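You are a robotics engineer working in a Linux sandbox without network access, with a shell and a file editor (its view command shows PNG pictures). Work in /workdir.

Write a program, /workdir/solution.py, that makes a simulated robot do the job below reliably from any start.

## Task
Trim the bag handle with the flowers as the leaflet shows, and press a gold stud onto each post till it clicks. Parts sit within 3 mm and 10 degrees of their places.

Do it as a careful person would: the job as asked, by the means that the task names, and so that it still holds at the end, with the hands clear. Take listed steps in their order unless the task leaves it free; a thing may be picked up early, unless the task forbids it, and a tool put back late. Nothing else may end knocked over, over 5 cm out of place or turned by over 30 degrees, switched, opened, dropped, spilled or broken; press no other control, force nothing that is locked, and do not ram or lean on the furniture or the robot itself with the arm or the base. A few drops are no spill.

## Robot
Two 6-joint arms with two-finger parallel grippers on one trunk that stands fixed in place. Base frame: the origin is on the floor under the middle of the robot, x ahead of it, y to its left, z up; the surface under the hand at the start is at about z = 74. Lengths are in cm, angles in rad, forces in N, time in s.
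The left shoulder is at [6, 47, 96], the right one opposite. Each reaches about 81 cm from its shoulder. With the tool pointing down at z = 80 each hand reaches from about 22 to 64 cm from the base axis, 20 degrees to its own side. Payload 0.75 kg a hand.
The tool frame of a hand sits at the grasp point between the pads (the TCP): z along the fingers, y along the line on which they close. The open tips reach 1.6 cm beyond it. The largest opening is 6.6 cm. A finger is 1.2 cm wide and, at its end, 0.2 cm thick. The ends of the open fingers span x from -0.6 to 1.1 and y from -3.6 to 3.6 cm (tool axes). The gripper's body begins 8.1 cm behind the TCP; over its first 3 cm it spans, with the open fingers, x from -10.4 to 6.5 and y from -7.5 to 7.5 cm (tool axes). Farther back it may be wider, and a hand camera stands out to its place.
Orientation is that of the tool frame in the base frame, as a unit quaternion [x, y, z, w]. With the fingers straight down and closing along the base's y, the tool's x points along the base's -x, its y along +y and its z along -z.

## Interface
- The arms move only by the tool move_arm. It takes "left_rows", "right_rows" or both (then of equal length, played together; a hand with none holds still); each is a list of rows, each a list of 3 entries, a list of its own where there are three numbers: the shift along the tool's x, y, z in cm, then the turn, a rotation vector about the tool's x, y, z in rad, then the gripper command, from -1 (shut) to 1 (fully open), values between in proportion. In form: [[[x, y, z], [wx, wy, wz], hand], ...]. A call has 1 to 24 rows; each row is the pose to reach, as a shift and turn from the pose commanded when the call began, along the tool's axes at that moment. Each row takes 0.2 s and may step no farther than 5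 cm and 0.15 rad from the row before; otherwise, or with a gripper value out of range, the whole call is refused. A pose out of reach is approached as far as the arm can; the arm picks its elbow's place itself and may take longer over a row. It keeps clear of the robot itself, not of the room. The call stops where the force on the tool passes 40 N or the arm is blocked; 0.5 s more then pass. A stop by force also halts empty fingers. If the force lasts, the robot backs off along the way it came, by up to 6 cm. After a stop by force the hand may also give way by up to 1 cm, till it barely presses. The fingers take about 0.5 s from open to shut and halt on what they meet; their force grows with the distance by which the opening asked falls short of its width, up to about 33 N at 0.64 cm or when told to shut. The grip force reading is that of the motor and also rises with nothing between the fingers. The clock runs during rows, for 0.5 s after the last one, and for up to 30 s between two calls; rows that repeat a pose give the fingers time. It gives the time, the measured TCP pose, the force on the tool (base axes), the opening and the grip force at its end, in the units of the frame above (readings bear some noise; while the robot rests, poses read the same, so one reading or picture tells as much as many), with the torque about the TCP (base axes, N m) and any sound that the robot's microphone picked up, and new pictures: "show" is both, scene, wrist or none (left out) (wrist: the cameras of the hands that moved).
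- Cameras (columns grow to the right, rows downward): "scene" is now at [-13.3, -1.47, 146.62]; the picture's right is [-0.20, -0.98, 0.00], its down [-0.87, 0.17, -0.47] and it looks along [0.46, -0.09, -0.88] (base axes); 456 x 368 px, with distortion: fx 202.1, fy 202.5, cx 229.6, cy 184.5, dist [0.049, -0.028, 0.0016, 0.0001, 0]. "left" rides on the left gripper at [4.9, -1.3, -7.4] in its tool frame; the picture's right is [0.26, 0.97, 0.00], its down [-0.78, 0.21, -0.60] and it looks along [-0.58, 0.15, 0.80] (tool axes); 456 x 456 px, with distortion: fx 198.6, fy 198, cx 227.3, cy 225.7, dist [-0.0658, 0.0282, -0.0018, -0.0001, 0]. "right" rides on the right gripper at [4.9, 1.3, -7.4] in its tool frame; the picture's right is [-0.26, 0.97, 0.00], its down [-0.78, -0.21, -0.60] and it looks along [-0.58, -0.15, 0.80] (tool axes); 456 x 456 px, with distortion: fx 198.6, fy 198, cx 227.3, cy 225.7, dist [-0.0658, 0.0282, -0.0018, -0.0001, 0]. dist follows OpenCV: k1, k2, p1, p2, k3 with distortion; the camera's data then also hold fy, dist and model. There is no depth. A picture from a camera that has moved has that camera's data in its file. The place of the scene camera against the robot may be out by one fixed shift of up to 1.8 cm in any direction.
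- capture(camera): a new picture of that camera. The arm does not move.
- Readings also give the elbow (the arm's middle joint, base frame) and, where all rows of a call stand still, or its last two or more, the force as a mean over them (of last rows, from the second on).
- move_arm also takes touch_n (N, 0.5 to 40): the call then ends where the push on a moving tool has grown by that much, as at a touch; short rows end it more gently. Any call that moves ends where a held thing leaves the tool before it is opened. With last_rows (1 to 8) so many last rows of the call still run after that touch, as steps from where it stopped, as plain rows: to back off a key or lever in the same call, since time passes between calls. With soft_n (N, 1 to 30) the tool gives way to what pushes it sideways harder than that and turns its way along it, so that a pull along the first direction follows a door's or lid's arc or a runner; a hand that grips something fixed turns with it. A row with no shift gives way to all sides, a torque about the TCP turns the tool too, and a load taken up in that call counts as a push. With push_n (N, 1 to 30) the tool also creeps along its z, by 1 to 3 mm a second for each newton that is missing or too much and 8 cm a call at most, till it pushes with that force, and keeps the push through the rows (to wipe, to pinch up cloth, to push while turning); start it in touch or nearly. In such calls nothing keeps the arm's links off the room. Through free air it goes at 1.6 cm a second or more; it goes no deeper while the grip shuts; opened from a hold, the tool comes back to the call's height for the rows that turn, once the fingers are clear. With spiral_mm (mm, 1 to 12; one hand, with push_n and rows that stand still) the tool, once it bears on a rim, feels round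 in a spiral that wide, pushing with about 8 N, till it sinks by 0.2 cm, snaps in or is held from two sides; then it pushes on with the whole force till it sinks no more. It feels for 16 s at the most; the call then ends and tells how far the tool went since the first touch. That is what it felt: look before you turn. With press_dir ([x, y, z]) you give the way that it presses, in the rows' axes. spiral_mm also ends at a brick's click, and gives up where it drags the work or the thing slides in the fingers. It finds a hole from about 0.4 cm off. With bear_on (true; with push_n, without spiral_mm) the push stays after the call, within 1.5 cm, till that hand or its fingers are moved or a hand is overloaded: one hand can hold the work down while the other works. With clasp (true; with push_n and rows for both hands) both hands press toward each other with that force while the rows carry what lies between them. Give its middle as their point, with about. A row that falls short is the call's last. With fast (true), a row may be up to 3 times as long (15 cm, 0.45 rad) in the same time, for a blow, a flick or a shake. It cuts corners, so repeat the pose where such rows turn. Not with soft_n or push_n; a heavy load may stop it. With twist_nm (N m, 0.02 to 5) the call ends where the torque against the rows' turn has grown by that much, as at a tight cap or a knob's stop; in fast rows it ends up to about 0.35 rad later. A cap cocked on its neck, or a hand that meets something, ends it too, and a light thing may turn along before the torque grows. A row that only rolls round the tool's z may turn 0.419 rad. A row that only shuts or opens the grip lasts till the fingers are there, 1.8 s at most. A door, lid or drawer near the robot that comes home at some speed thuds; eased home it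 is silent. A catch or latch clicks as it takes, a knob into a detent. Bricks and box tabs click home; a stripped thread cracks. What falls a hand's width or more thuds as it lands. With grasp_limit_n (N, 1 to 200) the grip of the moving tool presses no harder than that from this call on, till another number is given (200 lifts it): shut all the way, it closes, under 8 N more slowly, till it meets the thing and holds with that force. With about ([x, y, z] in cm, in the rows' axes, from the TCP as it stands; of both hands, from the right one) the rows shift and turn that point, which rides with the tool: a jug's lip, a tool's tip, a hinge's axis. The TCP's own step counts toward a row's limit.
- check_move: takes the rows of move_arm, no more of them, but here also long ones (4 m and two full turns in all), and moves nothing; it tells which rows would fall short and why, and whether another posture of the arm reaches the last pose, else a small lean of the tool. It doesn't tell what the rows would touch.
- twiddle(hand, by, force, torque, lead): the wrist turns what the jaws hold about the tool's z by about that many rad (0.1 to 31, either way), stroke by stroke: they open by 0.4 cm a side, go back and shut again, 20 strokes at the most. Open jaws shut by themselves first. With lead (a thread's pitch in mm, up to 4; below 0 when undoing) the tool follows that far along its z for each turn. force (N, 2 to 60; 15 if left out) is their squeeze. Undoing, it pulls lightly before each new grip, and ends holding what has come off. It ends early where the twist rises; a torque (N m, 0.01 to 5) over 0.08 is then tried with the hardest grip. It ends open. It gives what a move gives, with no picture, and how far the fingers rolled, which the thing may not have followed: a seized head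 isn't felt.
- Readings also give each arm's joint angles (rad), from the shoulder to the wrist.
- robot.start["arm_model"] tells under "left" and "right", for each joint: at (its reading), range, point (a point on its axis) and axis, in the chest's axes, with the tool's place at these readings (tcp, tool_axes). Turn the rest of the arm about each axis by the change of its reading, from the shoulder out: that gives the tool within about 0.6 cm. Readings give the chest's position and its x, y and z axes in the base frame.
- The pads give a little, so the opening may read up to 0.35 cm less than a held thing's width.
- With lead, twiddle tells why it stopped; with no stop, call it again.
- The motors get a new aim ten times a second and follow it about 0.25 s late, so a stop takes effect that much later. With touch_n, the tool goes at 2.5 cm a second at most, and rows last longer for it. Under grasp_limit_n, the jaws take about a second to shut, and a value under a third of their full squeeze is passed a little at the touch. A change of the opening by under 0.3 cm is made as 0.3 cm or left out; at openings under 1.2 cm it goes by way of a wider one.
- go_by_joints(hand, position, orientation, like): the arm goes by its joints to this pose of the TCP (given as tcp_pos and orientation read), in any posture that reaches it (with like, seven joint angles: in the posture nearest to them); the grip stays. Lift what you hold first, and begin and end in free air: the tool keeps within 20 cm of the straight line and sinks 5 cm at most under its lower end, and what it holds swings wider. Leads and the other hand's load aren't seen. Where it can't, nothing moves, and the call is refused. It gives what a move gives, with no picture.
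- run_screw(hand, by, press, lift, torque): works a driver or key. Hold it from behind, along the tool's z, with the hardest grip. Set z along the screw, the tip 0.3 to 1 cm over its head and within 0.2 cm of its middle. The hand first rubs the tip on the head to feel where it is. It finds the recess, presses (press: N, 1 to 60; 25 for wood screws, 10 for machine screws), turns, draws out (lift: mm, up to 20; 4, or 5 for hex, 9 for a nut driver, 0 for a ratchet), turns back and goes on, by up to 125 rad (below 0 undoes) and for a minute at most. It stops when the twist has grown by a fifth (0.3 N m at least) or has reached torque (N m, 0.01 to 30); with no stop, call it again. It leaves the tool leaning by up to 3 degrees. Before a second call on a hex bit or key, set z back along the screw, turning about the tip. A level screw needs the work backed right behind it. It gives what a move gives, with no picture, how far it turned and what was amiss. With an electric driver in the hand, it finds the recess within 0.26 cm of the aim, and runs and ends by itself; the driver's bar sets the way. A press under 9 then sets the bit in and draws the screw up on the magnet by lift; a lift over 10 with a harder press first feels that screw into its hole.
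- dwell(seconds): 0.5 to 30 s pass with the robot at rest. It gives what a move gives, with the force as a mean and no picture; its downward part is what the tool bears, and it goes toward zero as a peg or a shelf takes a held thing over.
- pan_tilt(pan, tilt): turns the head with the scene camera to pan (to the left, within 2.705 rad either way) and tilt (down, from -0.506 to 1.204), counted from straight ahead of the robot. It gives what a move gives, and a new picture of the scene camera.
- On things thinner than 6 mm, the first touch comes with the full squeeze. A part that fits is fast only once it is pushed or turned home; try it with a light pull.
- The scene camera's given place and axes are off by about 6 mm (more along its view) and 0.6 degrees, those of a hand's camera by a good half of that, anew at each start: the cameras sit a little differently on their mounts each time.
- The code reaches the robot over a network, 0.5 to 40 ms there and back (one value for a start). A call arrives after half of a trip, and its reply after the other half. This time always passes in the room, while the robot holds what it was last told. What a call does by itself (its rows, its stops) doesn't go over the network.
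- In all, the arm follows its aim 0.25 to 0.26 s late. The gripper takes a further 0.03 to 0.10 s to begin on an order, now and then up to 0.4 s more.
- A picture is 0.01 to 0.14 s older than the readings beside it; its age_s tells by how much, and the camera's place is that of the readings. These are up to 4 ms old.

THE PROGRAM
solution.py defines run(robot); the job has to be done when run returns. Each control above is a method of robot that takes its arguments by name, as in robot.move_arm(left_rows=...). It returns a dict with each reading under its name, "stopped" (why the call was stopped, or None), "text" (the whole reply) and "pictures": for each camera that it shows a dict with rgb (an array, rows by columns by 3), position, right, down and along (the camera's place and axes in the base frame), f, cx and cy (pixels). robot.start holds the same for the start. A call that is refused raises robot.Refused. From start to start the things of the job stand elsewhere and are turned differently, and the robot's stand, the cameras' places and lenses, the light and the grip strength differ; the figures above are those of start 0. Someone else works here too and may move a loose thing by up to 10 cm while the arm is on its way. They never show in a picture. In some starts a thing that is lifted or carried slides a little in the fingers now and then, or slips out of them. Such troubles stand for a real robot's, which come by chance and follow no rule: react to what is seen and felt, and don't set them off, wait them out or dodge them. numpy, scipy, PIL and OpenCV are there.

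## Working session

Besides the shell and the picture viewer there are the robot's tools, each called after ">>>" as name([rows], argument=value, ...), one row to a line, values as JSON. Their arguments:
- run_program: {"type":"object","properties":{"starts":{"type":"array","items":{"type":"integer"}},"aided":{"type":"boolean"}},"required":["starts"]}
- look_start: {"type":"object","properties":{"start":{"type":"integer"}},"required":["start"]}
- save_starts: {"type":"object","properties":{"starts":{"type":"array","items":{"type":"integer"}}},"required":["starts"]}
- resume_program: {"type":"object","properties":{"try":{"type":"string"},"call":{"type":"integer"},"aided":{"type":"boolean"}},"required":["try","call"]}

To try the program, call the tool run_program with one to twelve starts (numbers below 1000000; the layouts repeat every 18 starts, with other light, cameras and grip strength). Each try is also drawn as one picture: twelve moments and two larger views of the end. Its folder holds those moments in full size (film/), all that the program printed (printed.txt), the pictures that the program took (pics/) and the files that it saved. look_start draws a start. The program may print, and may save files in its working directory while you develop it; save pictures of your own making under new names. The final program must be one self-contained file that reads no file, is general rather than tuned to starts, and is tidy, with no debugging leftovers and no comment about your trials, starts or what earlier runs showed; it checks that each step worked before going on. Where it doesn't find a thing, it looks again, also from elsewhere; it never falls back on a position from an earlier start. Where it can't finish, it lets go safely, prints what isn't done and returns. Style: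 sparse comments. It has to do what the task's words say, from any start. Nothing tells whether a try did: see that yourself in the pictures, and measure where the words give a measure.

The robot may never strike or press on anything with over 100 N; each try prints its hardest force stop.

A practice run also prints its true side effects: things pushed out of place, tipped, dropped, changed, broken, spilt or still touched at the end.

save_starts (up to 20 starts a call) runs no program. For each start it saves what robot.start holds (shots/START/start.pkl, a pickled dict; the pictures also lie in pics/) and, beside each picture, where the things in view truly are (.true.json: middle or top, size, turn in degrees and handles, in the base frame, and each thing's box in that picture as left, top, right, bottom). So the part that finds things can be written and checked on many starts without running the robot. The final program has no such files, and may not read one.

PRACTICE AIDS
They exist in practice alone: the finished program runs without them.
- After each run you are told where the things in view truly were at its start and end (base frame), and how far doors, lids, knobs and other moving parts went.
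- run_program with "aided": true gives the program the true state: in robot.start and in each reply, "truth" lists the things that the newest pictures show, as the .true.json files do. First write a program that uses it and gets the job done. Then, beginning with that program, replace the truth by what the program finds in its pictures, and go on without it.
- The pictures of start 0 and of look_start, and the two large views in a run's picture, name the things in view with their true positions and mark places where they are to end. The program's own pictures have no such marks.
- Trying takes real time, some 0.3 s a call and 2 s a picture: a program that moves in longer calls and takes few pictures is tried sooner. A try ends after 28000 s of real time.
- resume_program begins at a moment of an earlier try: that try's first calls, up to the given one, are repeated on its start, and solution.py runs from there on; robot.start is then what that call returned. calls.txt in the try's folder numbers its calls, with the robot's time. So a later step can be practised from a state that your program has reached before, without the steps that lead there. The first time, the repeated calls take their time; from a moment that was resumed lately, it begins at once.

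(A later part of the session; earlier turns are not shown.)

```bash
cd /workdir && cat src/d_arm.py src/e_find.py src/f_plan.py
```

```text
# ---------------------------------------------------------------- arms

JOINTS = [0, 1, 3, 4, 5, 6]
STIFFNESS = 100 * np.array([300, 300, 300, 150, 150, 150.0])
FLANGE = np.array([[0, 0, 1], [0, 1, 0], [-1, 0, 0.0]])
TOOL_DOWN = frame(axes=np.diag([-1.0, 1.0, -1.0]))
CRUISE = 81.5


class Snag(Exception):
    """A step went wrong and may be tried again."""


class Trouble(Exception):
    """The job cannot go on."""


def leaning(tilt):
    """A tool that points down, leans toward +x by the tilt and closes along y."""
    return frame(axes=rot([0, -tilt, 0])) @ TOOL_DOWN


def blend(start, goal, share):
    spin = rotvec(start[:3, :3].T @ goal[:3, :3])
    return frame(start[:3, 3] + share * (goal - start)[:3, 3], start[:3, :3] @ rot(share * spin))


class Arm:
    def __init__(self, robot, side):
        self.robot, self.side = robot, side
        model = robot.start['arm_model'][side]
        points = np.array(model['point'])[JOINTS]
        chest = frame(robot.start['chest position'], np.array(robot.start['chest axes']).T)
        self.base = chest @ frame(points[1])
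        self.links = norm(np.diff([points[1], points[2], points[4], model['tcp']], axis=0))
        self.outward = np.sign(points[1, 1])
        self.signs = np.array([-self.outward, 1, 1, -self.outward, 1, -self.outward])
        self.grip, self.trim = 1.0, np.zeros(6)
        self.clicked = False
        self.note(robot.start)
        offset = (self.angles - np.array(model['at'])[JOINTS]) * (0, 1, 1, 0, 1, 0)
        self.limits = np.array(model['range'])[JOINTS].T + offset
        self.lead = np.mean(self.slack(self.pose), axis=0)
        self.table = table_colour(robot.start['pictures'][side]['rgb'].astype(float))
        self.mount = np.eye(4)
        view = self.view()
        fingers = Piece(finger_edges)
        fit = Fit(view, self.pose, [0.35, 0.3, 0.45] + [0.005] * 3, [fingers], [24, 16, 10, 6, 4, 3, 2, 2])
        self.mount = inv(view.pose) @ self.pose @ inv(fit.pose)

    def forward(self, angles):
        upper = Rotation.from_euler('ZY', angles[:2]).as_matrix()
        fore = upper @ rot([0, angles[2], 0])
        hand = fore @ Rotation.from_euler('XYX', angles[3:]).as_matrix()
        return self.base @ frame(self.links @ [upper[:, 0], fore[:, 0], hand[:, 0]], hand @ FLANGE)

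    def postures(self, poses):
        """Joint angles for an array of tool poses; the elbow is straight where they are out of reach."""
        upper, fore, hand = self.links
        local = inv(self.base) @ poses
        wrist = local[:, :3, 3] - hand * local[:, :3, 2]
        bend = np.arccos(np.clip((norm(wrist) ** 2 - upper ** 2 - fore ** 2) / (2 * upper * fore), -1, 1))
        pan = np.arctan2(wrist[:, 1], wrist[:, 0])
        dip = -np.arcsin(wrist[:, 2] / norm(wrist)) - np.arctan2(fore * np.sin(bend), upper + fore * np.cos(bend))
        forearm = Rotation.from_euler('ZY', np.stack([pan, dip + bend], 1))
        turns = (forearm.inv() * Rotation.from_matrix(local[:, :3, :3] @ FLANGE.T)).as_euler('XYX')
        return np.column_stack([pan, dip, bend, turns])

    def solve(self, pose, near):
        angles = self.postures(pose[None])[0]
        if near[4] < 0 if abs(near[4]) > 0.2 else abs(wrap(angles[3] - near[3])) > np.pi / 2:
            angles[3:] = wrap(angles[3:] * (1, -1, 1) + (np.pi, 0, np.pi))
        return angles

    def note(self, reply):
        self.reply = reply
        self.pose = frame(reply[self.side + '_tcp_pos'], Rotation.from_quat(reply[self.side + '_orientation']).as_matrix())
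        self.clicked |= any(sound in reply.get('text', '').partition('heard')[2] for sound in ('snap', 'click'))
        self.opening = reply[self.side + '_opening']
        self.angles = self.solve(self.pose, np.array(reply[self.side + '_joint angles'])[JOINTS] * self.signs)

    def view(self):
        picture = (self.reply.get('pictures') or {}).get(self.side)
        if picture is None:
            picture = self.robot.capture(camera=self.side)['pictures'][self.side]
        view = View(picture, self.table)
        view.pose, view.arm = view.pose @ self.mount, self
        return view

    def send(self, commands, grip=None, **options):
        """Plays commanded joint angles as rows."""
        self.grip = self.grip if grip is None else grip
        origin = inv(self.forward(self.angles + self.lead))
        rows = [untwist(origin @ self.forward(command)).tolist() for command in commands]
        rows = [[row[:3], row[3:], float(self.grip)] for row in rows]
        try:
            self.note(self.robot.move_arm(**{self.side + '_rows': rows}, **options))
        except self.robot.Refused as refusal:
            self.resync()
            raise Snag(str(refusal))
        self.lead = commands[-1] - self.angles
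        if self.reply['stopped'] or 'out of reach' in self.reply['text']:
            self.resync()
            raise Snag('the %s arm was stopped' % self.side)

    def slack(self, pose):
        """The least and the most by which the commands lead the joints, from weight and friction."""
        lever = norm((pose - self.base)[:2, 3])
        sag = np.array([0, 8 - 0.52 * lever, -6.5, 0, 0, 0]) / 1000 + self.trim
        stick = np.array([2.7, 0.28 * lever - 3, 5, 2.5, 3, 1]) / 1000
        return sag - stick, sag + stick

    def route(self, start, goal, shift):
        """Poses along a straight line that turn the way the joints would."""
        first, last = self.postures(np.array([start, goal]))
        axes = Rotation.from_matrix([self.forward(angles)[:3, :3] for angles in np.linspace(first, last, 13)])
        turn = 12 * (axes[:-1].inv() * axes[1:]).magnitude().max()
        count = int(max(norm((goal - start)[:3, 3]) / shift, turn / 0.09)) + 1
        return [frame(start[:3, 3] + share * (goal - start)[:3, 3], self.forward(first + share * (last - first))[:3, :3])
                for share in np.arange(1, count) / count] + [goal]

    def reaches(self, pose):
        angles = self.postures(pose[None])[0]
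        return angles[2] > 0.12 and np.all(angles > self.limits[0]) and np.all(angles < self.limits[1])

    def move(self, *goals, opening=None, shift=2.5, free=True, **options):
        """Goes along straight lines through the goals, easing out and leading each joint by its slack."""
        poses = [self.pose]
        for goal in goals:
            if not self.reaches(goal):
                raise Snag('a pose is out of reach')
            poses += self.route(poses[-1], goal, shift)
        poses[-1:] = [blend(poses[-2], poses[-1], share) for share in (0.55, 0.85, 0.97, 1.0)]
        angles, lead, commands = self.angles, self.lead, []
        for pose in poses[1:]:
            after = self.solve(pose, angles)
            lead = np.clip(lead + np.clip(10 * (after - angles), -0.025, 0.025), *self.slack(pose))
            angles = after
            commands.append(angles + lead)
        grip = None if opening is None else 2 * opening / OPEN - 1
        while commands:
            now, commands = commands[:24], commands[24:]
            self.send(now, grip, **({**options, 'show': 'none'} if commands else options))
        if free and norm((self.pose - poses[-1])[:3, 3]) < 2:
            self.trim = np.clip(self.trim + 0.4 * (angles - self.angles), -0.02, 0.02)

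    def resync(self):
        """Makes the commanded pose a known one again."""
        command = self.angles + np.mean(self.slack(self.pose), axis=0)
        goal = self.forward(command)
        try:
            self.note(self.robot.go_by_joints(hand=self.side, position=goal[:3, 3].tolist(),
                                              orientation=Rotation.from_matrix(goal[:3, :3]).as_quat().tolist(),
                                              like=list(self.reply[self.side + '_joint angles'])))
            self.lead = command - self.angles
        except self.robot.Refused:
            self.lead = np.zeros(6)

    def fingers(self, opening, **options):
        self.send([self.angles + self.lead] * 3, 2 * opening / OPEN - 1, **options)

    def rise(self, height=CRUISE, **options):
        if self.pose[2, 3] < height - 0.5:
            self.move(raised(self.pose, height - self.pose[2, 3]), shift=1.2, free=False, **options)

    def park(self):
        rest = frame((30, 38 * self.outward, 104)) @ TOOL_DOWN
        if norm((self.pose - rest)[:3, 3]) > 3:
            self.rise()
            self.move(rest, opening=OPEN)

    def press(self, contact, force):
        """Goes to a pose, pushes straight down there with the force and eases off."""
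        angles = self.solve(contact, self.angles)
        slopes = [(self.forward(angles + NUDGE * e) - contact)[2, 3] / NUDGE for e in np.eye(6)]
        loaded = -force * np.array(slopes) / STIFFNESS
        start, rest = self.angles + self.lead, angles + self.lead
        self.send([(start + rest) / 2, rest] + [rest + share * loaded for share in (0.25, 0.55, 0.85, 1, 1, 0.6, 0.2, 0)])


# ---------------------------------------------------------------- finding things

TABLE, PEG, STRAP = 74.0, 75.4, 75.35
SEAT = {'large': 0.0, 'small': 0.3, 'stud': 0.8}
CELL = 0.2
GRID = np.stack(np.meshgrid(np.arange(15, 85, CELL), np.arange(-55, 65, CELL), [0.0], indexing='ij'), -1)[:, :, 0]


def on_plane(view, pixels, height):
    rays = view.rays(pixels) @ view.pose[:3, :3].T
    return view.pose[:3, 3] + rays * ((height - view.pose[2, 3]) / np.minimum(rays[..., 2], -1e-3))[..., None]


def seen_at(view, points):
    return view.project(apply(inv(view.pose), points))


def from_above(view, height):
    """The picture laid onto a level plane; black where it doesn't show that plane."""
    points = apply(inv(view.pose), GRID + height * UP)
    return view.sample(view.project(points)) * (points[..., 2:] > 0.45 * norm(points)[..., None])


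def disc(outer, inner=-1.0):
    span = CELL * np.arange(-int(outer / CELL), int(outer / CELL) + 1)
    radius = np.hypot(span, span[:, None])
    mask = (radius <= outer) & (radius > inner)
    return (mask / mask.sum()).astype(np.float32)


def around(values, kernel):
    return cv2.filter2D(values.astype(np.float32), -1, kernel)


def local_median(tones, size):
    return cv2.medianBlur(np.clip(100 * tones + 200, 0, 255).astype(np.uint8), size) / 100 - 2


def peaks(score, least, apart):
    score, found = score.copy(), []
    while score.max() > least and len(found) < 16:
        at = np.unravel_index(score.argmax(), score.shape)
        found.append((float(score[at]), GRID[at]))
        score[norm(GRID - GRID[at]) < apart] = 0
    return found


def find_handle(view):
    """The handle's pose from the long brown jig and the red tab at one end of it."""
    rgb = from_above(view, STRAP - 0.5)
    red, blue, _, light = view.tones(rgb)
    for vivid in (1.0, 0.8, 0.65, 1.2, 0.5):
        brown = ((red > 0.22 * vivid) & (red - blue > 0.6 * vivid) & (light > -1.6)).astype(np.uint8)
        brown = cv2.morphologyEx(cv2.morphologyEx(brown, cv2.MORPH_CLOSE, np.ones((7, 7))), cv2.MORPH_OPEN, np.ones((23, 23)))
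        count, labels = cv2.connectedComponents(brown)
        for k in range(1, count):
            corners = cv2.boxPoints(cv2.minAreaRect(GRID[labels == k][:, :2].astype(np.float32)))
            width, length = sorted(np.diff(corners[:3], axis=0), key=norm)
            if abs(norm(length) - 2 * JIG_END) < 4 and abs(norm(width) - 2 * JIG_SIDE) < 4:
                poses = [level(np.r_[corners.mean(0), STRAP], np.arctan2(*way[::-1])) for way in (length, -length)]
                tab = np.linspace((15.5, 0, 0), (18, 0, 0), 10)
                return max(poses, key=lambda pose: view.tones(view.sample(seen_at(view, apply(pose, tab))))[0].mean())
    return None


def find_back(view, handle):
    """For each column of the grid, the x at which the free table ends behind the jig."""
    taken = view.like('table', from_above(view, TABLE)) < 0.3
    jig = apply(inv(handle), GRID)
    taken &= (GRID[..., 0] > handle[0, 3]) & ((abs(jig[..., 0]) > JIG_END + 1.5) | (abs(jig[..., 1]) > JIG_SIDE + 0.8))
    taken = cv2.morphologyEx(taken.astype(np.uint8), cv2.MORPH_OPEN, np.ones((25, 15)))
    return np.where(taken.any(0), GRID[taken.argmax(0), 0, 0], GRID[-1, 0, 0])


def find_spots(view):
    """Clear places on the table, those with most room first."""
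    clear = cv2.medianBlur((view.like('table', from_above(view, TABLE)) > 0.5).astype(np.uint8), 3)
    room = CELL * cv2.distanceTransform(np.pad(clear, 1), cv2.DIST_L2, 5)[1:-1, 1:-1]
    score = np.minimum(room, 6.5) - norm(GRID - (40, 0, 0)) / 12
    return [p + TABLE * UP for _, p in peaks(score * (room > 3.5), 0.5, 5)]


def is_clear(view, spot, part):
    """Whether the table is bare round a spot, as far as the fingers and the part they hold let it be seen."""
    pixels = seen_at(view, spot + np.vstack([ring(r, 0.5, 36) for r in np.arange(0.4, part.form.radius + 1.5, 0.4)]))
    hull = cv2.convexHull(seen_at(view, apply(part.pose, part.form.shape.reshape(-1, 3))).astype(np.float32))
    shown = view.inside(pixels) & [cv2.pointPolygonTest(hull, tuple(pixel), True) < -6 for pixel in pixels]
    rgb = view.sample(pixels)
    return np.sum(shown & (view.like('table', rgb) < 0.2) & (view.like('black', rgb) < 0.1)) < 5


def find_flowers(view, radius, colour, foot):
    """Scores and places of patches of the colour that are as large as the flower."""
    like = view.like(colour, from_above(view, foot + 0.45))
    score = around(like, disc(0.8 * radius)) - around(like, disc(radius + 1.0, radius + 0.3))
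    return [(s, p + foot * UP) for s, p in peaks(score, 0.25, 3)]


def find_studs(view, handle, foot, on_wood):
    """Scores and places of small golden spots on the table and, if asked, of glinting deep yellow ones on wood."""
    rgb = from_above(view, foot + 0.7)
    red, blue, _, light = view.tones(rgb)
    beside = (abs(apply(inv(handle), GRID))[..., :2] - (JIG_END, JIG_SIDE)).max(-1)
    lit = ramp(light, -1.8, -1.3)
    gold = lit * ramp(red - blue, 0.0, 0.55) * ramp(blue, -0.1, -0.3) * ramp(red, 0.6, 0.4) * (beside > (0 if on_wood else 1))
    table = around(view.like('table', rgb), disc(1.9, 1.2))
    score = (around(gold, disc(0.6)) - around(gold, disc(1.9, 1.2))) * ramp(table, 0.3, 0.6)
    if on_wood:
        ground, jig = local_median(blue, 21), (beside < 1) & (lit > 0.5) & (blue < -0.3) & (abs(red - 0.4) < 0.3)
        ground[beside < 1] = np.median(blue[jig]) if jig.any() else 0
        deeper = lit * ramp(red, 0.8, 0.6) * ramp(ground - blue, 0.1, 0.35)
        glint = around(ramp(light - local_median(light, 9), 0.1, 0.4) * ramp(blue, 0.05, -0.15), disc(0.7))
        score = np.maximum(score, 0.5 * (around(deeper, disc(0.7)) - around(deeper, disc(1.9, 1.2))) * ramp(glint, 0, 0.1))
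    return [(s, p + foot * UP) for s, p in peaks(score, 0.15, 1.7)]


def with_petal(view, form, colour, pose):
    """The pose turned about its own axis to where the flower shows a petal."""
    rise = 0.65 * np.array([0.7, 0.8, 0.9, 1.0])
    rims = np.array([ring(z / 0.65 * form.radius, z if form in (LARGE, SMALL) else form.height - z, 120) for z in rise])
    like = view.like(colour, view.sample(seen_at(view, apply(pose, rims)))).sum(0)
    return pose @ level((0, 0, 0), np.angle(like @ np.exp(2j * np.pi * form.count * np.arange(120) / 120)) / form.count)


def fit_part(view, form, colour, guess, sigma, reaches):
    piece = Piece(silhouette(form.shape, colour))
    fit = Fit(view, guess, sigma, [piece], reaches)
    fit.form, fit.share, fit.match = form, piece.share, piece.match
    return fit


def fit_loose(view, form, colour, pose, slant):
    """Fits a part near a pose; a flower's turn is looked for, and it may slant by so much more."""
    if colour == 'gold':
        return fit_part(view, form, colour, pose, [0.7, 0.7, 0.7, 1e-4, 1e-4, 0.03 if form is STUD_LYING else 1e-4], (10, 6, 4, 3, 2, 2))
    return fit_part(view, form, colour, with_petal(view, form, colour, pose), [1, 1, 1, slant, slant, 0.15], (8, 8, 6, 4, 3, 2, 2))


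def fits_fallen(view, kind, colour, point):
    """Fits for all the ways in which a part may lie."""
    fits = []
    for form in FORMS[kind]:
        stances = turns_of(16) if form is STUD_LYING else [np.eye(4)]
        fits += [fit_loose(view, form, colour, frame(point) @ stance, 0.1) for stance in stances]
        for way in ring(0.45, 0, 6) if kind != 'stud' else ():
            fits.append(fit_loose(view, form, colour, frame(point, rot(way)), 0.2))
    return fits


def is_sound(fit):
    """Whether a fit is good and at a likely height; a stud also has to glint."""
    if not TABLE - 1.5 < fit.place[2, 3] < PEG + 2.5:
        return False
    if fit.form not in FORMS['stud']:
        return fit.share > 0.5
    inside = apply(fit.place, np.vstack([ring(radius, 0.75, 12) for radius in (0.1, 0.3, 0.5)]))
    return fit.match > 0.5 and fit.view.tones(fit.view.sample(seen_at(fit.view, inside)))[3].std() > 0.04


def shows_stud(view, post):
    """Whether a gold dome stands over a post and mottles the plain heart of the small flower."""
    eye = apply(inv(post), view.pose[:3, 3])
    heart = np.vstack([ring(radius, 0.55, 36)[np.r_[5:13, 24:32]] for radius in (0.5, 0.6, 0.7)])
    heart = view.sample(seen_at(view, apply(post @ level((0, 0, 0), np.arctan2(-eye[1], -eye[0])), heart)))
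    dome = view.sample(seen_at(view, apply(post, np.vstack([ring(0.2, 2.25, 12), ring(0.5, 2.1, 12)]))))
    plain = np.median(heart, axis=0)
    return np.percentile(norm(heart - plain), 60) > 0.07 * norm(plain) and view.like('gold', dome).mean() > 0.7


def fit_handle(view, guess, index, stacks, sigma, reaches):
    """Fits jig, stitches, posts and the flowers on them; the guess and the result are the foot of one post."""
    back = inv(post_pose(index))
    pieces = [Piece(jig_edges, back, (0.1, 0.1, 0.02, 0.002, 0.001, 0.004)), Piece(stitches, back)]
    for k, stack in enumerate(stacks):
        if not stack:
            pieces.append(Piece(bare_post, back @ post_pose(k)))
        for part in stack[:2]:
            pieces.append(Piece(silhouette(part.form.shape, part.colour), back @ post_pose(k) @ level(SEAT[part.kind] * UP, part.turn),
                                (0.04, 0.04, 0.04, 0.03, 0.03, 0.08)))
    return Fit(view, guess, sigma, pieces, reaches)


# ---------------------------------------------------------------- choosing arm and grip

PAD = np.array([(1.45, 0, -0.55), (0.96, 0, 1.6), (-0.06, 0, 1.6), (-0.55, 0, -0.55)])
BODY = np.array([(x, y, -8.1) for x, half in ((-10.4, 4), (-3, 7.5), (3, 7.5), (6.5, 3)) for y in (-half, 0, half)])
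LEAFLET_LEAN = 0.45
TRUNK_X = 24.6
LOW_TILTS, HIGH_TILTS = (-0.45, -0.3, -0.15, 0.0, 0.1, 0.2, 0.3, 0.4, 0.5), (0.56, 0.62, 0.68, 0.74, 0.8, 0.86)
TILTS = LOW_TILTS + HIGH_TILTS


def holding(tilts, low, high, places=(np.eye(4),)):
    """Tool poses with the lowest tip at one height and the middle of the pads over a place at another."""
    tools = []
    for tilt in tilts:
        pad = apply(leaning(tilt), PAD)
        lift = low - pad[:, 2].min()
        pad[:, 2] += lift
        cuts = [a[0] + (b[0] - a[0]) * (high - a[2]) / (b[2] - a[2])
                for a, b in zip(pad, pad[1:]) if (a[2] - high) * (b[2] - high) < 0]
        tools += [place @ frame((-np.mean(cuts), 0, lift)) @ leaning(tilt) for place in places]
    return tools


def tipped(form, tool, roll):
    """A held part's pose over a spot when the hand has rolled about its closing line and come down as far as it may."""
    turn = frame(axes=rot(-roll * tool[:3, 1]))
    points = np.vstack([apply(turn, form.shape.reshape(-1, 3)), apply(turn @ tool, PAD), apply(turn @ tool, BODY) - 1.3 * UP])
    return frame(-apply(turn, form.height / 2 * UP) * (1, 1, 0) - (points[:, 2].min() - 0.3) * UP) @ turn


class Holds:
    """Tool poses on a part, the width that they meet, the opening to come with, and the roll that turns the part over."""

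    def __init__(self, form, width, opening, tools, roll=0.0):
        self.form, self.width, self.opening, self.tools = form, width, opening, np.array(tools)
        self.tilts = -np.arcsin(self.tools[:, 2, 0])
        self.rolls = -roll * np.sign(self.tilts)
        self.tips = np.array([tipped(form, tool, turn) if roll else np.eye(4) for tool, turn in zip(self.tools, self.rolls)])


# A large flower is held in two notches; a small one by a notch and a petal or, from far aslant, by two petals.
NOTCH = [level((0, 0, 0), k * np.pi / 10) for k in (-1, 1, 9, 11)]
PETALS = [level((0.42, 0, 0), turn) for turn in (0, np.pi)]
HOLDS = {holds.form: holds for holds in (
    Holds(LARGE, 4.52, 6.0, holding(TILTS, 0.15, 0.55)),
    Holds(SMALL, 3.14, 4.7, holding(LOW_TILTS, 0.22, 0.5, NOTCH[:2]) + holding(HIGH_TILTS, 0.1, 0.5, PETALS)),
    Holds(STUD, 1.36, 3.0, holding(TILTS, 0.35, 0.5)),
    Holds(LARGE_OVER, 4.52, 6.0, holding(LOW_TILTS, 0.0, 0.3)),
    Holds(SMALL_OVER, 3.14, 4.7, holding(LOW_TILTS, 0.0, 0.2, NOTCH[:2])),
    Holds(STUD_OVER, 1.36, 3.0, holding(TILTS, 0.5, 0.9)),
    Holds(STUD_LYING, 1.36, 3.0, holding(TILTS, 0.25, 0.75, turns_of(2))))}
FLIPS = {holds.form: holds for holds in (
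    Holds(LARGE_OVER, 4.52, 6.0, holding([-0.45], 0.0, 0.3), 1.75),
    Holds(SMALL_OVER, 3.14, 4.7, holding([-0.45], 0.0, 0.2, NOTCH[:2]), 1.75),
    Holds(STUD_OVER, 1.36, 3.0, holding([-0.5, 0.8], 0.5, 0.9), 1.3),
    Holds(STUD_LYING, 1.36, 3.0, holding([-0.55], 0.25, 0.75) + holding([0.8], 0.25, 0.75, turns_of(2)[1:]), 1.4))}
ON_TOP = Holds(SMALL, 3.14, 4.2, holding(LOW_TILTS, 0.38, 0.55, NOTCH[:2]) + holding(HIGH_TILTS, 0.34, 0.55, PETALS))


def riding(poses, points):
    return np.einsum('...ij,kj->...ki', poses[..., :3, :3], points) + poses[..., None, :3, 3]


def worst(*terms):
    """A soft maximum."""
    return sum(np.maximum(term, 0) ** 6 for term in terms) ** (1 / 6)


class Room:
    """What the hands have to keep clear of."""

    def __init__(self, handle, back):
        self.handle, self.back = handle, back

    def strain(self, arm, poses, reserve=0.0):
        """How awkward each tool pose is; from 1 on it is not to be used."""
        joints = []
        for lift in (0, 5):
            angles = arm.postures(raised(poses, lift).reshape(-1, 4, 4))
            spare = np.minimum(angles - arm.limits[0], arm.limits[1] - angles).min(1) - reserve
            joints.append([(0.9 - angles[:, 2]) / 0.65, (0.25 - spare) / 0.25, abs(angles[:, 3]) / 1.7,
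                           (0.75 - angles[:, 4]) / 0.5, abs(angles[:, 5]) / 2.3])
        body = riding(poses, BODY)
        foot = np.interp(body[..., 1], GRID[0, :, 1], self.back)
        leaflet = foot + LEAFLET_LEAN * (body[..., 2] - TABLE) - body[..., 0]
        trunk = riding(poses, [(0, 0, -8)])[..., 0, :]
        trunk = trunk[..., 0] + 0.3 * np.maximum(trunk[..., 2] - 88, 0) - TRUNK_X
        terms = [*np.max(joints, axis=0).reshape((-1,) + trunk.shape), (5 - leaflet.min(-1)) / 3.5, (5 - trunk) / 4.3,
                 (TABLE + 5 - body[..., 2].min(-1)) / 4]
        return worst(*terms) + 3 * np.maximum(np.max(terms, axis=0) - 1, 0)

    def gaps(self, points, others):
        x, y, z = np.moveaxis(apply(inv(self.handle), points), -1, 0)
        gaps = [np.maximum(abs(x) - JIG_END, np.maximum(abs(y) - side, z - top))
                for side, top in ((JIG_SIDE, JIG_TOP), (STRAP_SIDE, -0.2))]
        gaps += [np.maximum(norm((points - part.pose[:3, 3])[..., :2]) - part.form.radius,
                            points[..., 2] - part.pose[2, 3] - part.form.height) for part in others]
        return np.min(gaps, axis=(0, -1))

    def crowding(self, poses, opening, others, floor=0.0):
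        """How near the open fingertips and the gripper's body come to other things; from 0.9 on they touch."""
        tips = riding(poses, [(x, side * (opening / 2 + y), z) for side in (-1, 1)
                              for x, y, z in ((-0.06, 0.1, 1.6), (0.96, 0.1, 1.6), (-0.3, 0.4, 0.5), (1.2, 0.4, 0.5))])
        gaps = np.minimum(self.gaps(tips, others), tips[..., 2].min(-1) - floor + 0.4) / 0.5
        gaps = np.minimum(gaps, self.gaps(riding(poses, BODY), others) / 1.2)
        return 0.9 - np.maximum(gaps, 0) + 0.15 * np.maximum(-gaps, 0)


class Grip:
    """The easiest way for a hand to take a part from a pose to one of the goals, unlike the grips that failed."""

    def __init__(self, room, arm, holds, start, goals, others=(), failed=()):
        tools = (start @ holds.form.turns)[:, None] @ holds.tools
        floor = apply(start, holds.form.shape)[..., 2].min()
        take = worst(room.strain(arm, tools), room.crowding(tools, holds.opening, others, floor))
        for tool in failed:
            take += 0.25 * ramp(abs(tools[..., :3, 1] @ tool[:3, 1]), 0.9, 0.97)
        ends = goals[:, None] @ holds.tips @ holds.tools
        put = room.strain(arm, ends)
        if goals[0, 2, 3] == TABLE:
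            put = worst(put, room.crowding(ends, holds.opening, others))
        if holds.rolls.any():
            put = worst(put, room.strain(arm, raised(goals[:, None] @ holds.tools, 4)))
        strains = worst(take.min(0), put.min(0)) + 0.1 * abs(holds.tilts - 0.3)
        best = strains.argmin()
        turn = holds.form.turns[take[:, best].argmin()]
        self.arm, self.holds, self.strain, self.roll = arm, holds, strains[best], holds.rolls[best]
        self.tool, self.goal = turn @ holds.tools[best], goals[put[:, best].argmin()] @ inv(turn)
        self.part, self.seat, self.tries = None, None, 0


def easiest(grips):
    return min(grips, key=lambda grip: grip.strain)
```

```bash
cd /workdir && ls runs | tail -20; cat tr.sh; ./tr.sh 025_start8 108 122; echo; ./tr.sh 025_start9 226 238
```

```text
022_start10
022_start13
022_start14
022_start6
023_start0
023_start1
023_start10
023_start13
024_start1
024_start2
024_start3
024_start5
024_start6
024_start7
025_start1
025_start10
025_start3
025_start7
025_start8
025_start9
#!/bin/bash
awk -v a=$2 -v b=$3 '$1>=a && $1<=b' /workdir/runs/$1/trace.txt | sed 's/  */ /g; s/\[ /[/g; s/ \]/]/g' | cut -c1-${4:-175}
108 part SMALL white sh 0.66 [33.61 -3.39 78.6] d [0. 0.01 0.01 -0.1 -0.19 0.26] T(33.5 -3.3 78.8 y-59 t2)
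108 clear True [33.6 -3.4 74.]
112 TAKE the small white flower 0
112 choose left tilt 0.20 strain 0.14 [49.76 13.05 75.64]
114 part SMALL white sh 0.95 [34.05 -3.68 73.13] d [-0.05 -0.48 -0.91 -0.63 -0.52 1.44] T(33.6 -3.2 74.0 y-60 t0)
114 part STUD gold sh 0.83 [29.56 -9.39 73.94] d [-0.04 -0.59 -0.06 -0. -0. -0.] T(29.1 -9.4 74.0 y-6 t0)
114 part STUD gold sh 1.00 [38.97 -7.77 73.91] d [0.17 -0.37 -0.09 -0. -0. -0.] T(38.6 -7.6 74.0 y-106 t0)
114 choose left tilt 0.20 strain 0.15 [49.76 13.05 75.64]
115 part SMALL white sh 0.92 [33.73 -3.51 73.62] d [-0.27 0.23 0.5 -0.19 -0.02 -0.97] T(33.6 -3.2 74.0 y-60 t0)
116 part SMALL white sh 0.85 [33.66 -3.53 73.64] d [-0.07 -0. -0.27 -0.46 -0.04 0.39] T(33.6 -3.2 74.0 y-60 t0)
117 part SMALL white sh 0.58 [33.62 -3.56 73.74] d [-0.05 -0.02 -0.19 -0.67 1.19 -1.21] T(33.6 -3.2 74.0 y-60 t0)
118 part SMALL white sh 0.58 [33.63 -3.57 73.67] d [0.01 -0. -0.26 0.32 0.51 -0.37] T(33.6 -3.2 74.0 y-60 t0)
119 SNAG the small white flower is not in the fingers
119 RECOVER
121 TAKE the small white flower 0
121 SEARCH the small white flower
122 fallen [31.8 -3.6 74.5] SMALL 0.84 t1 y5 z73.0 | SMALL_OVER 0.64 t0 y5 z73.1 | T(31.7 -3.6 74.0 y-66 t0)

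228 TAKE the small yellow flower 1
228 choose left tilt 0.40 strain 0.27 [59.24 13.37 75.22]
230 part SMALL yellow sh 0.92 [34.96 -5.06 72.85] d [0.02 -1.18 -1.31 2.2 1. 0.26] T(34.6 -6.0 74.0 y-19 t0)
230 choose left tilt 0.40 strain 0.30 [59.24 13.37 75.22]
231 part SMALL yellow sh 0.89 [34.86 -5.09 73.6] d [-0.09 0.1 0.75 0.14 -0.34 -0.16] T(34.6 -6.0 74.0 y-19 t0)
232 part SMALL yellow sh 0.77 [34.93 -5.09 73.68] d [0.04 -0.07 -0.26 -0.27 0.07 0.47] T(34.6 -6.0 74.0 y-19 t0)
233 part SMALL yellow sh 0.69 [35.08 -5.14 73.64] d [0.04 -0.16 -0.29 -0.07 0.44 -0.77] T(34.6 -6.0 74.0 y-19 t0)
234 part SMALL yellow sh 0.57 [35.08 -5.12 73.69] d [0.02 0. -0.25 -0.55 -0.45 -0.36] T(34.6 -6.0 74.0 y-19 t0)
235 part SMALL yellow sh 0.53 [35.13 -5.14 73.65] d [0.01 -0.05 -0.27 0.33 -0.13 0.28] T(34.6 -6.0 74.0 y-19 t0)
236 SNAG the small yellow flower is not in the fingers
236 RECOVER
238 TAKE the small yellow flower 1
238 SEARCH the small yellow flower
```

```bash
cd /workdir && ./tr.sh 025_start3 120 172; cat t_thr.py; cat pics.py
```

```text
120 hndl 3 [71, 26, 0, 42, 69, 66, 58] [59.23 7.1 75.24] d [-0.35 0.02 -0.19 -0.05 0.09 0.41] rel 
120 hndl 3 [71, 26, 0, 42, 69, 65, 58] [59.23 7.1 75.24] d [-0.35 1.42 -0.19 -0.05 0.08 0.41] rel 
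120 hndl 3 [73, 26, 0, 41, 69, 65, 58] [59.23 7.1 75.24] d [-0.35 -1.37 -0.19 -0.03 0.09 0.42] rel 
120 part LARGE purple sh 0.88 [59.32 7.04 75.17] d [0.06 0.09 -0.06 -0.19 0.27 0.67] T(59.4 6.5 75.4 y-90 t0)
120 is_on_post True -0.5
120 IS_PUT_RIGHT 2
121 hndl 2 [86, 36, 72, 67, 73, 57, 28] [59.02 12.32 75.4] d [-0.13 -0.14 -0.11 -0.23 0.12 0.26] rel 
121 hndl 2 [86, 36, 72, 67, 73, 57, 28] [59.02 12.32 75.4] d [-0.13 1.26 -0.11 -0.23 0.12 0.26] rel 
121 hndl 2 [86, 36, 72, 67, 73, 57, 28] [59.02 12.32 75.4] d [-0.13 -1.54 -0.11 -0.23 0.12 0.26] rel 
121 part LARGE white sh 0.92 [59.04 12.25 75.34] d [0.07 0.02 -0.06 0.05 -0.05 0.08] T(59.4 12.0 75.4 y-30 t0)
121 is_on_post True -0.2
121 IS_PUT_RIGHT 1
122 hndl 1 [89, 28, 71, 68, 59, 21, 6] [59.06 17.9 75.41] d [-0.17 -0.05 -0.12 -0.11 0.06 0.34] rel 
122 hndl 1 [89, 28, 72, 68, 59, 21, 7] [59.06 17.9 75.41] d [-0.17 1.35 -0.12 -0.13 0.05 0.33] rel 
122 hndl 1 [89, 28, 71, 68, 59, 21, 6] [59.06 17.9 75.4] d [-0.17 -1.45 -0.12 -0.11 0.05 0.33] rel 
122 part LARGE blue sh 0.87 [59.07 17.85 75.35] d [0.04 0.01 -0.06 0.04 0.17 0.17] T(59.4 17.6 75.4 y-150 t0)
122 is_on_post True 0.2
122 IS_PUT_RIGHT 0
123 hndl 0 [79, 20, 71, 53, 21, 0, 0] [59.12 23.49 75.32] d [-0.05 -0.08 -0.18 0.13 -0.39 -0.04] rel 
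123 hndl 0 [78, 20, 71, 53, 21, 0, 0] [59.11 23.49 75.33] d [-0.05 1.31 -0.18 0.09 -0.37 -0.02] rel 
123 hndl 0 [79, 20, 71, 53, 21, 0, 0] [59.12 23.49 75.32] d [-0.05 -1.48 -0.19 0.15 -0.41 -0.05] rel 
123 part LARGE pink sh 0.91 [59.15 23.46 75.24] d [0.03 0.03 -0.09 -0.16 0.59 0.61] T(59.4 23.3 75.4 y-90 t0)
123 is_on_post True 0.0
123 MOUNT the small white flower 0
123 TAKE the small white flower 0
123 choose left tilt 0.50 strain 0.46 [59.12 23.49 75.62]
124 part SMALL white sh 0.94 [43.25 -8.3 75.09] d [0.12 -0.28 -0.31 -1.06 2.57 0.57] T(43.3 -8.8 75.4 y-88 t0)
124 part SMALL yellow sh 0.82 [49.19 -13.22 74.69] d [1.11 -0.26 -0.71 -1.59 1.85 -2.15] T(48.9 -13.6 75.4 y-37 t0)
124 part SMALL red sh 0.98 [44.77 -1.68 74.82] d [0.41 0.42 -0.58 -2.18 2.04 2.98] T(44.9 -2.4 75.4 y-105 t0)
124 part SMALL blue sh 0.87 [41.77 -14.96 75.21] d [0.14 -0.38 -0.19 -0.1 1.79 -1.52] T(41.6 -15.2 75.4 y-71 t0)
124 choose left tilt 0.50 strain 0.56 [59.12 23.49 75.62]
125 part SMALL white sh 0.95 [43.1 -8.26 75.64] d [-0.18 -0.01 0.54 -0.31 0.94 -0.91] T(43.3 -8.8 75.4 y-88 t0)
126 part SMALL white sh 0.88 [43.25 -8.26 75.65] d [0.15 0.04 0.01 -0.37 -0.95 0.23] T(43.3 -8.8 75.4 y-88 t0)
127 part SMALL white sh 0.78 [43.37 -8.3 75.65] d [0.12 -0.01 0.01 -0.26 -0.38 -0.32] T(43.3 -8.8 75.4 y-88 t0)
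128 part SMALL white sh 0.80 [43.41 -8.24 75.74] d [0.02 0.07 0.09 0.4 -0.42 0.59] T(43.3 -8.8 75.4 y-88 t0)
129 part SMALL white sh 0.82 [43.42 -8.25 75.7] d [0.01 -0.02 -0.03 0.07 1.09 -0.49] T(43.3 -8.8 75.4 y-88 t0)
130 SNAG the small white flower is not in the fingers
130 RECOVER
132 TAKE the small white flower 0
132 SEARCH the small white flower
135 fallen [42.6 -9.2 74.5] SMALL 0.71 t1 y25 z74.0 | SMALL_OVER 0.73 t26 y28 z73.9 | T(41.9 -10.1 74.6 y-119 t0)
138 fallen [42.6 -10.4 73.99] SMALL 0.70 t2 y27 z74.5 | SMALL_OVER 0.41 t33 y18 z74.7 | T(41.9 -10.1 74.6 y-119 t0)
138 found SMALL [42.2 -9.77 74.54] y27
138 choose left tilt 0.62 strain 0.77 [59.12 23.49 75.62]
140 part SMALL white sh 0.93 [41.96 -10.6 74.59] d [0.14 -0.08 0.05 0.76 1.06 -3.25] T(41.9 -10.1 74.6 y-119 t0)
140 part SMALL yellow sh 0.87 [49.7 -12.88 75.15] d [-0.37 0.38 0.45 -0.5 -1.04 -5.69] T(49.4 -12.7 75.4 y-38 t0)
140 part SMALL blue sh 0.91 [42.09 -14.31 75.7] d [-0.09 0.69 0.49 -0.92 1.27 -2.1] T(42.0 -14.1 75.4 y-72 t0)
140 choose left tilt 0.68 strain 0.85 [59.12 23.49 75.62]
141 part SMALL white sh 0.90 [41.91 -9.79 75.04] d [0.29 0.75 0.46 0.43 -0.04 -0.34] T(41.9 -10.1 74.6 y-119 t0)
142 part SMALL white sh 0.75 [42.08 -9.77 75.11] d [0.16 -0.06 0.09 -0.43 -0.13 0.08] T(41.9 -10.1 74.6 y-119 t0)
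143 part SMALL white sh 0.58 [42.16 -9.84 75.09] d [0.04 -0.1 -0.02 0.56 -0.63 1.06] T(41.9 -10.1 74.6 y-119 t0)
144 part SMALL white sh 0.56 [42.23 -9.95 75.04] d [0.02 -0.13 -0.04 0.09 -0. -0.26] T(41.9 -10.1 74.6 y-119 t0)
145 part SMALL white sh 0.57 [42.24 -10.01 75.04] d [-0.03 -0.06 -0.01 0.28 0.03 1.19] T(41.9 -10.1 74.6 y-119 t0)
147 part SMALL white sh 0.65 [42.21 -9.97 78.04] d [-0.12 0.09 -0.08 -3. 1.16 -1.25] T(41.9 -10.2 77.7 y-118 t0)
147 opening 3.2
147 THREAD 0
148 !! move_arm stopped in row 21 (left hand): the held thing left the tool; the commanded pose is now the measured one []
149 SNAG the left arm was stopped
149 RECOVER
152 hndl 0 [78, 19, 71, 52, 22, 7, 0] [59.11 23.41 75.33] d [0.08 -0.01 -0. -0.06 0.04 -0.17] rel 
152 hndl 0 [77, 20, 71, 51, 22, 7, 0] [59.11 23.41 75.33] d [0.08 1.39 0. -0.05 0.06 -0.16] rel 
152 hndl 0 [79, 20, 71, 52, 22, 7, 0] [59.12 23.41 75.32] d [0.08 -1.4 -0. -0.05 0.01 -0.17] rel 
152 part SMALL white sh 0.00 [59.12 23.41 75.62] d [0. 0. -0. 0. 0. 0.] T(53.8 19.9 74.0 y-172 t0)
152 is_on_post False 0.0
153 hndl 0 [62, 24, 71, 69, 30, 0, 0] [58.96 23.67 75.13] d [-0.27 -0.14 -0.18 0.4 0.59 0.27] rel 
153 hndl 0 [63, 24, 71, 68, 30, 0, 0] [58.95 23.67 75.14] d [-0.27 1.25 -0.18 0.37 0.59 0.28] rel 
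153 hndl 0 [63, 24, 71, 68, 30, 0, 0] [58.96 23.67 75.13] d [-0.27 -1.54 -0.19 0.38 0.59 0.27] rel 
153 part SMALL white sh 0.00 [58.96 23.67 75.43] d [-0. 0. -0. 0. 0. 0.] T(53.8 19.9 74.0 y-172 t0)
153 is_on_post False 0.0
153 IS_PUT_RIGHT 4
155 hndl 4 [70, 11, 0, 12, 30, 37, 57] [59.34 1.59 75.44] d [0.01 -0.03 -0.03 -0.05 -0.06 -0.02] rel 
155 hndl 4 [69, 11, 0, 14, 30, 36, 58] [59.33 1.57 75.45] d [0.03 1.36 -0.03 -0.09 -0.04 -0.] rel 
155 hndl 4 [68, 11, 0, 11, 30, 37, 59] [59.35 1.6 75.43] d [-0. -1.42 -0.05 0.05 -0.04 -0.01] rel 
155 part LARGE yellow sh 0.85 [59.37 1.61 75.48] d [-0.04 0.04 0.03 -0.78 -0.93 0.14] T(59.5 0.9 75.4 y-150 t0)
155 is_on_post True -0.3
155 IS_PUT_RIGHT 3
157 hndl 3 [68, 26, 0, 56, 72, 69, 59] [59.24 7.09 75.26] d [0.02 0.01 0.02 0.01 -0.01 0.02] rel 
157 hndl 3 [68, 26, 0, 53, 72, 68, 58] [59.24 7.09 75.26] d [0.02 1.41 0.03 -0. 0. 0.03] rel 
157 hndl 3 [68, 26, 0, 53, 72, 69, 59] [59.24 7.09 75.26] d [0.02 -1.39 0.03 0.01 0. 0.03] rel 
157 part LARGE purple sh 0.93 [59.35 7.02 75.18] d [0.07 0.11 -0.07 -0.27 1.21 0.53] T(59.4 6.5 75.4 y-90 t0)
157 is_on_post True -0.7
157 IS_PUT_RIGHT 2
158 hndl 2 [82, 36, 69, 65, 73, 55, 26] [59.03 12.34 75.41] d [-0.02 0.01 0.01 -0.13 -0.03 0.02] rel 
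158 hndl 2 [82, 36, 69, 65, 73, 56, 26] [59.03 12.34 75.41] d [-0.02 1.41 0.01 -0.13 -0.03 0.02] rel 
158 hndl 2 [82, 36, 70, 65, 73, 56, 26] [59.03 12.34 75.41] d [-0.02 -1.39 0.01 -0.12 -0.02 0.03] rel 
158 part LARGE white sh 0.94 [59.06 12.26 75.35] d [0.08 0.03 -0.06 0.02 -0.3 -0.17] T(59.4 12.0 75.4 y-30 t0)
158 is_on_post True -0.2
158 IS_PUT_RIGHT 1
159 hndl 1 [84, 30, 71, 67, 58, 17, 2] [59.05 17.89 75.39] d [0.01 -0.01 -0.01 0.15 -0.05 -0.04] rel 
159 hndl 1 [84, 30, 71, 67, 58, 18, 2] [59.05 17.89 75.39] d [0.01 1.39 -0.01 0.14 -0.05 -0.04] rel 
159 hndl 1 [84, 30, 71, 67, 57, 19, 2] [59.05 17.89 75.39] d [0.01 -1.41 -0.01 0.16 -0.05 -0.05] rel 
159 part LARGE blue sh 0.87 [59.06 17.83 75.33] d [0.06 0.01 -0.06 -0.21 0.1 0.48] T(59.4 17.6 75.4 y-150 t0)
159 is_on_post True 0.2
159 IS_PUT_RIGHT 0
160 hndl 0 [78, 20, 71, 52, 23, 3, 0] [59.1 23.39 75.34] d [0.29 0.13 0.2 -0.44 -0.54 -0.23] rel 
160 hndl 0 [78, 20, 71, 52, 23, 3, 0] [59.1 23.39 75.34] d [0.29 1.52 0.2 -0.46 -0.55 -0.23] rel 
160 hndl 0 [78, 19, 71, 52, 22, 3, 0] [59.1 23.39 75.33] d [0.29 -1.27 0.2 -0.42 -0.56 -0.24] rel 
160 part LARGE pink sh 0.92 [59.14 23.36 75.24] d [0.03 0.04 -0.1 -0.29 0.88 0.5] T(59.4 23.3 75.4 y-90 t0)
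160 is_on_post True 0.2
160 TAKE the small white flower 0
160 SEARCH the small white flower
161 fallen [53.2 19.8 74.5] SMALL 0.91 t1 y-25 z73.7 | SMALL_OVER 0.76 t40 y-24 z73.8 | T(53.8 19.9 74.0 y-172 t0)
162 fallen [53.8 21. 73.71] SMALL 0.79 t1 y46 z73.6 | SMALL_OVER 0.54 t6 y-24 z73.8 | T(53.8 19.9 74.0 y-172 t0)
162 found SMALL [54.13 21.05 73.61] y-25
162 choose left tilt 0.30 strain 0.48 [59.1 23.39 75.64]
164 part SMALL white sh 0.96 [53.8 20.18 73.29] d [0.19 0.08 -0.32 -1.12 -0.67 -0.55] T(53.8 19.9 74.0 y-172 t0)
164 choose left tilt 0.30 strain 0.48 [59.1 23.39 75.64]
165 part SMALL white sh 0.87 [53.78 20.34 73.79] d [-0.08 0.11 0.51 0.65 1.12 0.24] T(53.8 19.9 74.0 y-172 t0)
166 part SMALL white sh 0.77 [53.83 20.43 73.88] d [0.01 0.1 -0.05 -0.32 0.1 0.33] T(53.8 19.9 74.0 y-172 t0)
167 part SMALL white sh 0.68 [53.95 20.47 73.88] d [0.09 0.09 -0.05 0.41 -0.64 -0.28] T(53.8 19.9 74.0 y-172 t0)
168 part SMALL white sh 0.67 [53.92 20.48 73.95] d [-0.04 -0. 0.02 -0.2 0.31 0.05] T(53.8 19.9 74.0 y-172 t0)
169 SNAG the small white flower is not in the fingers
169 RECOVER
171 IS_PUT_RIGHT 4
import sys,re
# per call: held part estimate, truth, post estimate and relation
run,a,b=sys.argv[1],int(sys.argv[2]),int(sys.argv[3])
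rows={}
for l in open(f'runs/{run}/trace.txt'):
    n=int(l.split()[0])
    if not a<=n<=b: continue
    l=re.sub(r'\s+',' ',l).replace('[ ','[').replace(' ]',']')
    r=rows.setdefault(n,{})
    m=re.search(r'part (\w+) \w+ sh (\S+) (\[.*?\]) d \[(\S+ \S+ \S+) .*?\] ?(T.*)?',l)
    if m: r['p']='%s %s d[%s] %s'%(m[2],m[3],m[4],m[5] or ''); continue
    m=re.search(r'hndl \d (\[.*?\]) (\[.*?\]) d .*?rel ?(\[\S+ \S+ \S+)?',l)
    if m: r['h']='| %d %s %s'%(sum(eval(m[1])),m[2],m[3] or ''); continue
    r['x']=r.get('x','')+l.split(' ',1)[1][:70]
for n,r in rows.items(): print(n,r.get('p',''),r.get('h',''),r.get('x',''))
import sys
from replay import *
ims=[];lab=[]
args=sys.argv[1:]; z='z' in args; args=[a for a in args if a!='z']
for run,spec in zip(args[::2],args[1::2]):
  R=Run(run)
  for i in [i for a in spec.split(',') for i in (range(int(a.split('-')[0]),int(a.split('-')[1])+1) if '-' in a else [int(a)])]:
    if i not in R.files: continue
    im=R.rgb(i)[...,::-1]
    if R.files[i][0]!='scene':
        im=im[::-1,::-1]
        if z: im=cv2.resize(im[190:400,110:350],None,fx=1.4,fy=1.4,interpolation=cv2.INTER_CUBIC)
    ims.append(im.copy()); lab.append(i)
mont(ims,'v/a.png',min(len(ims),4 if z else 3),1,False,None,lab)
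```

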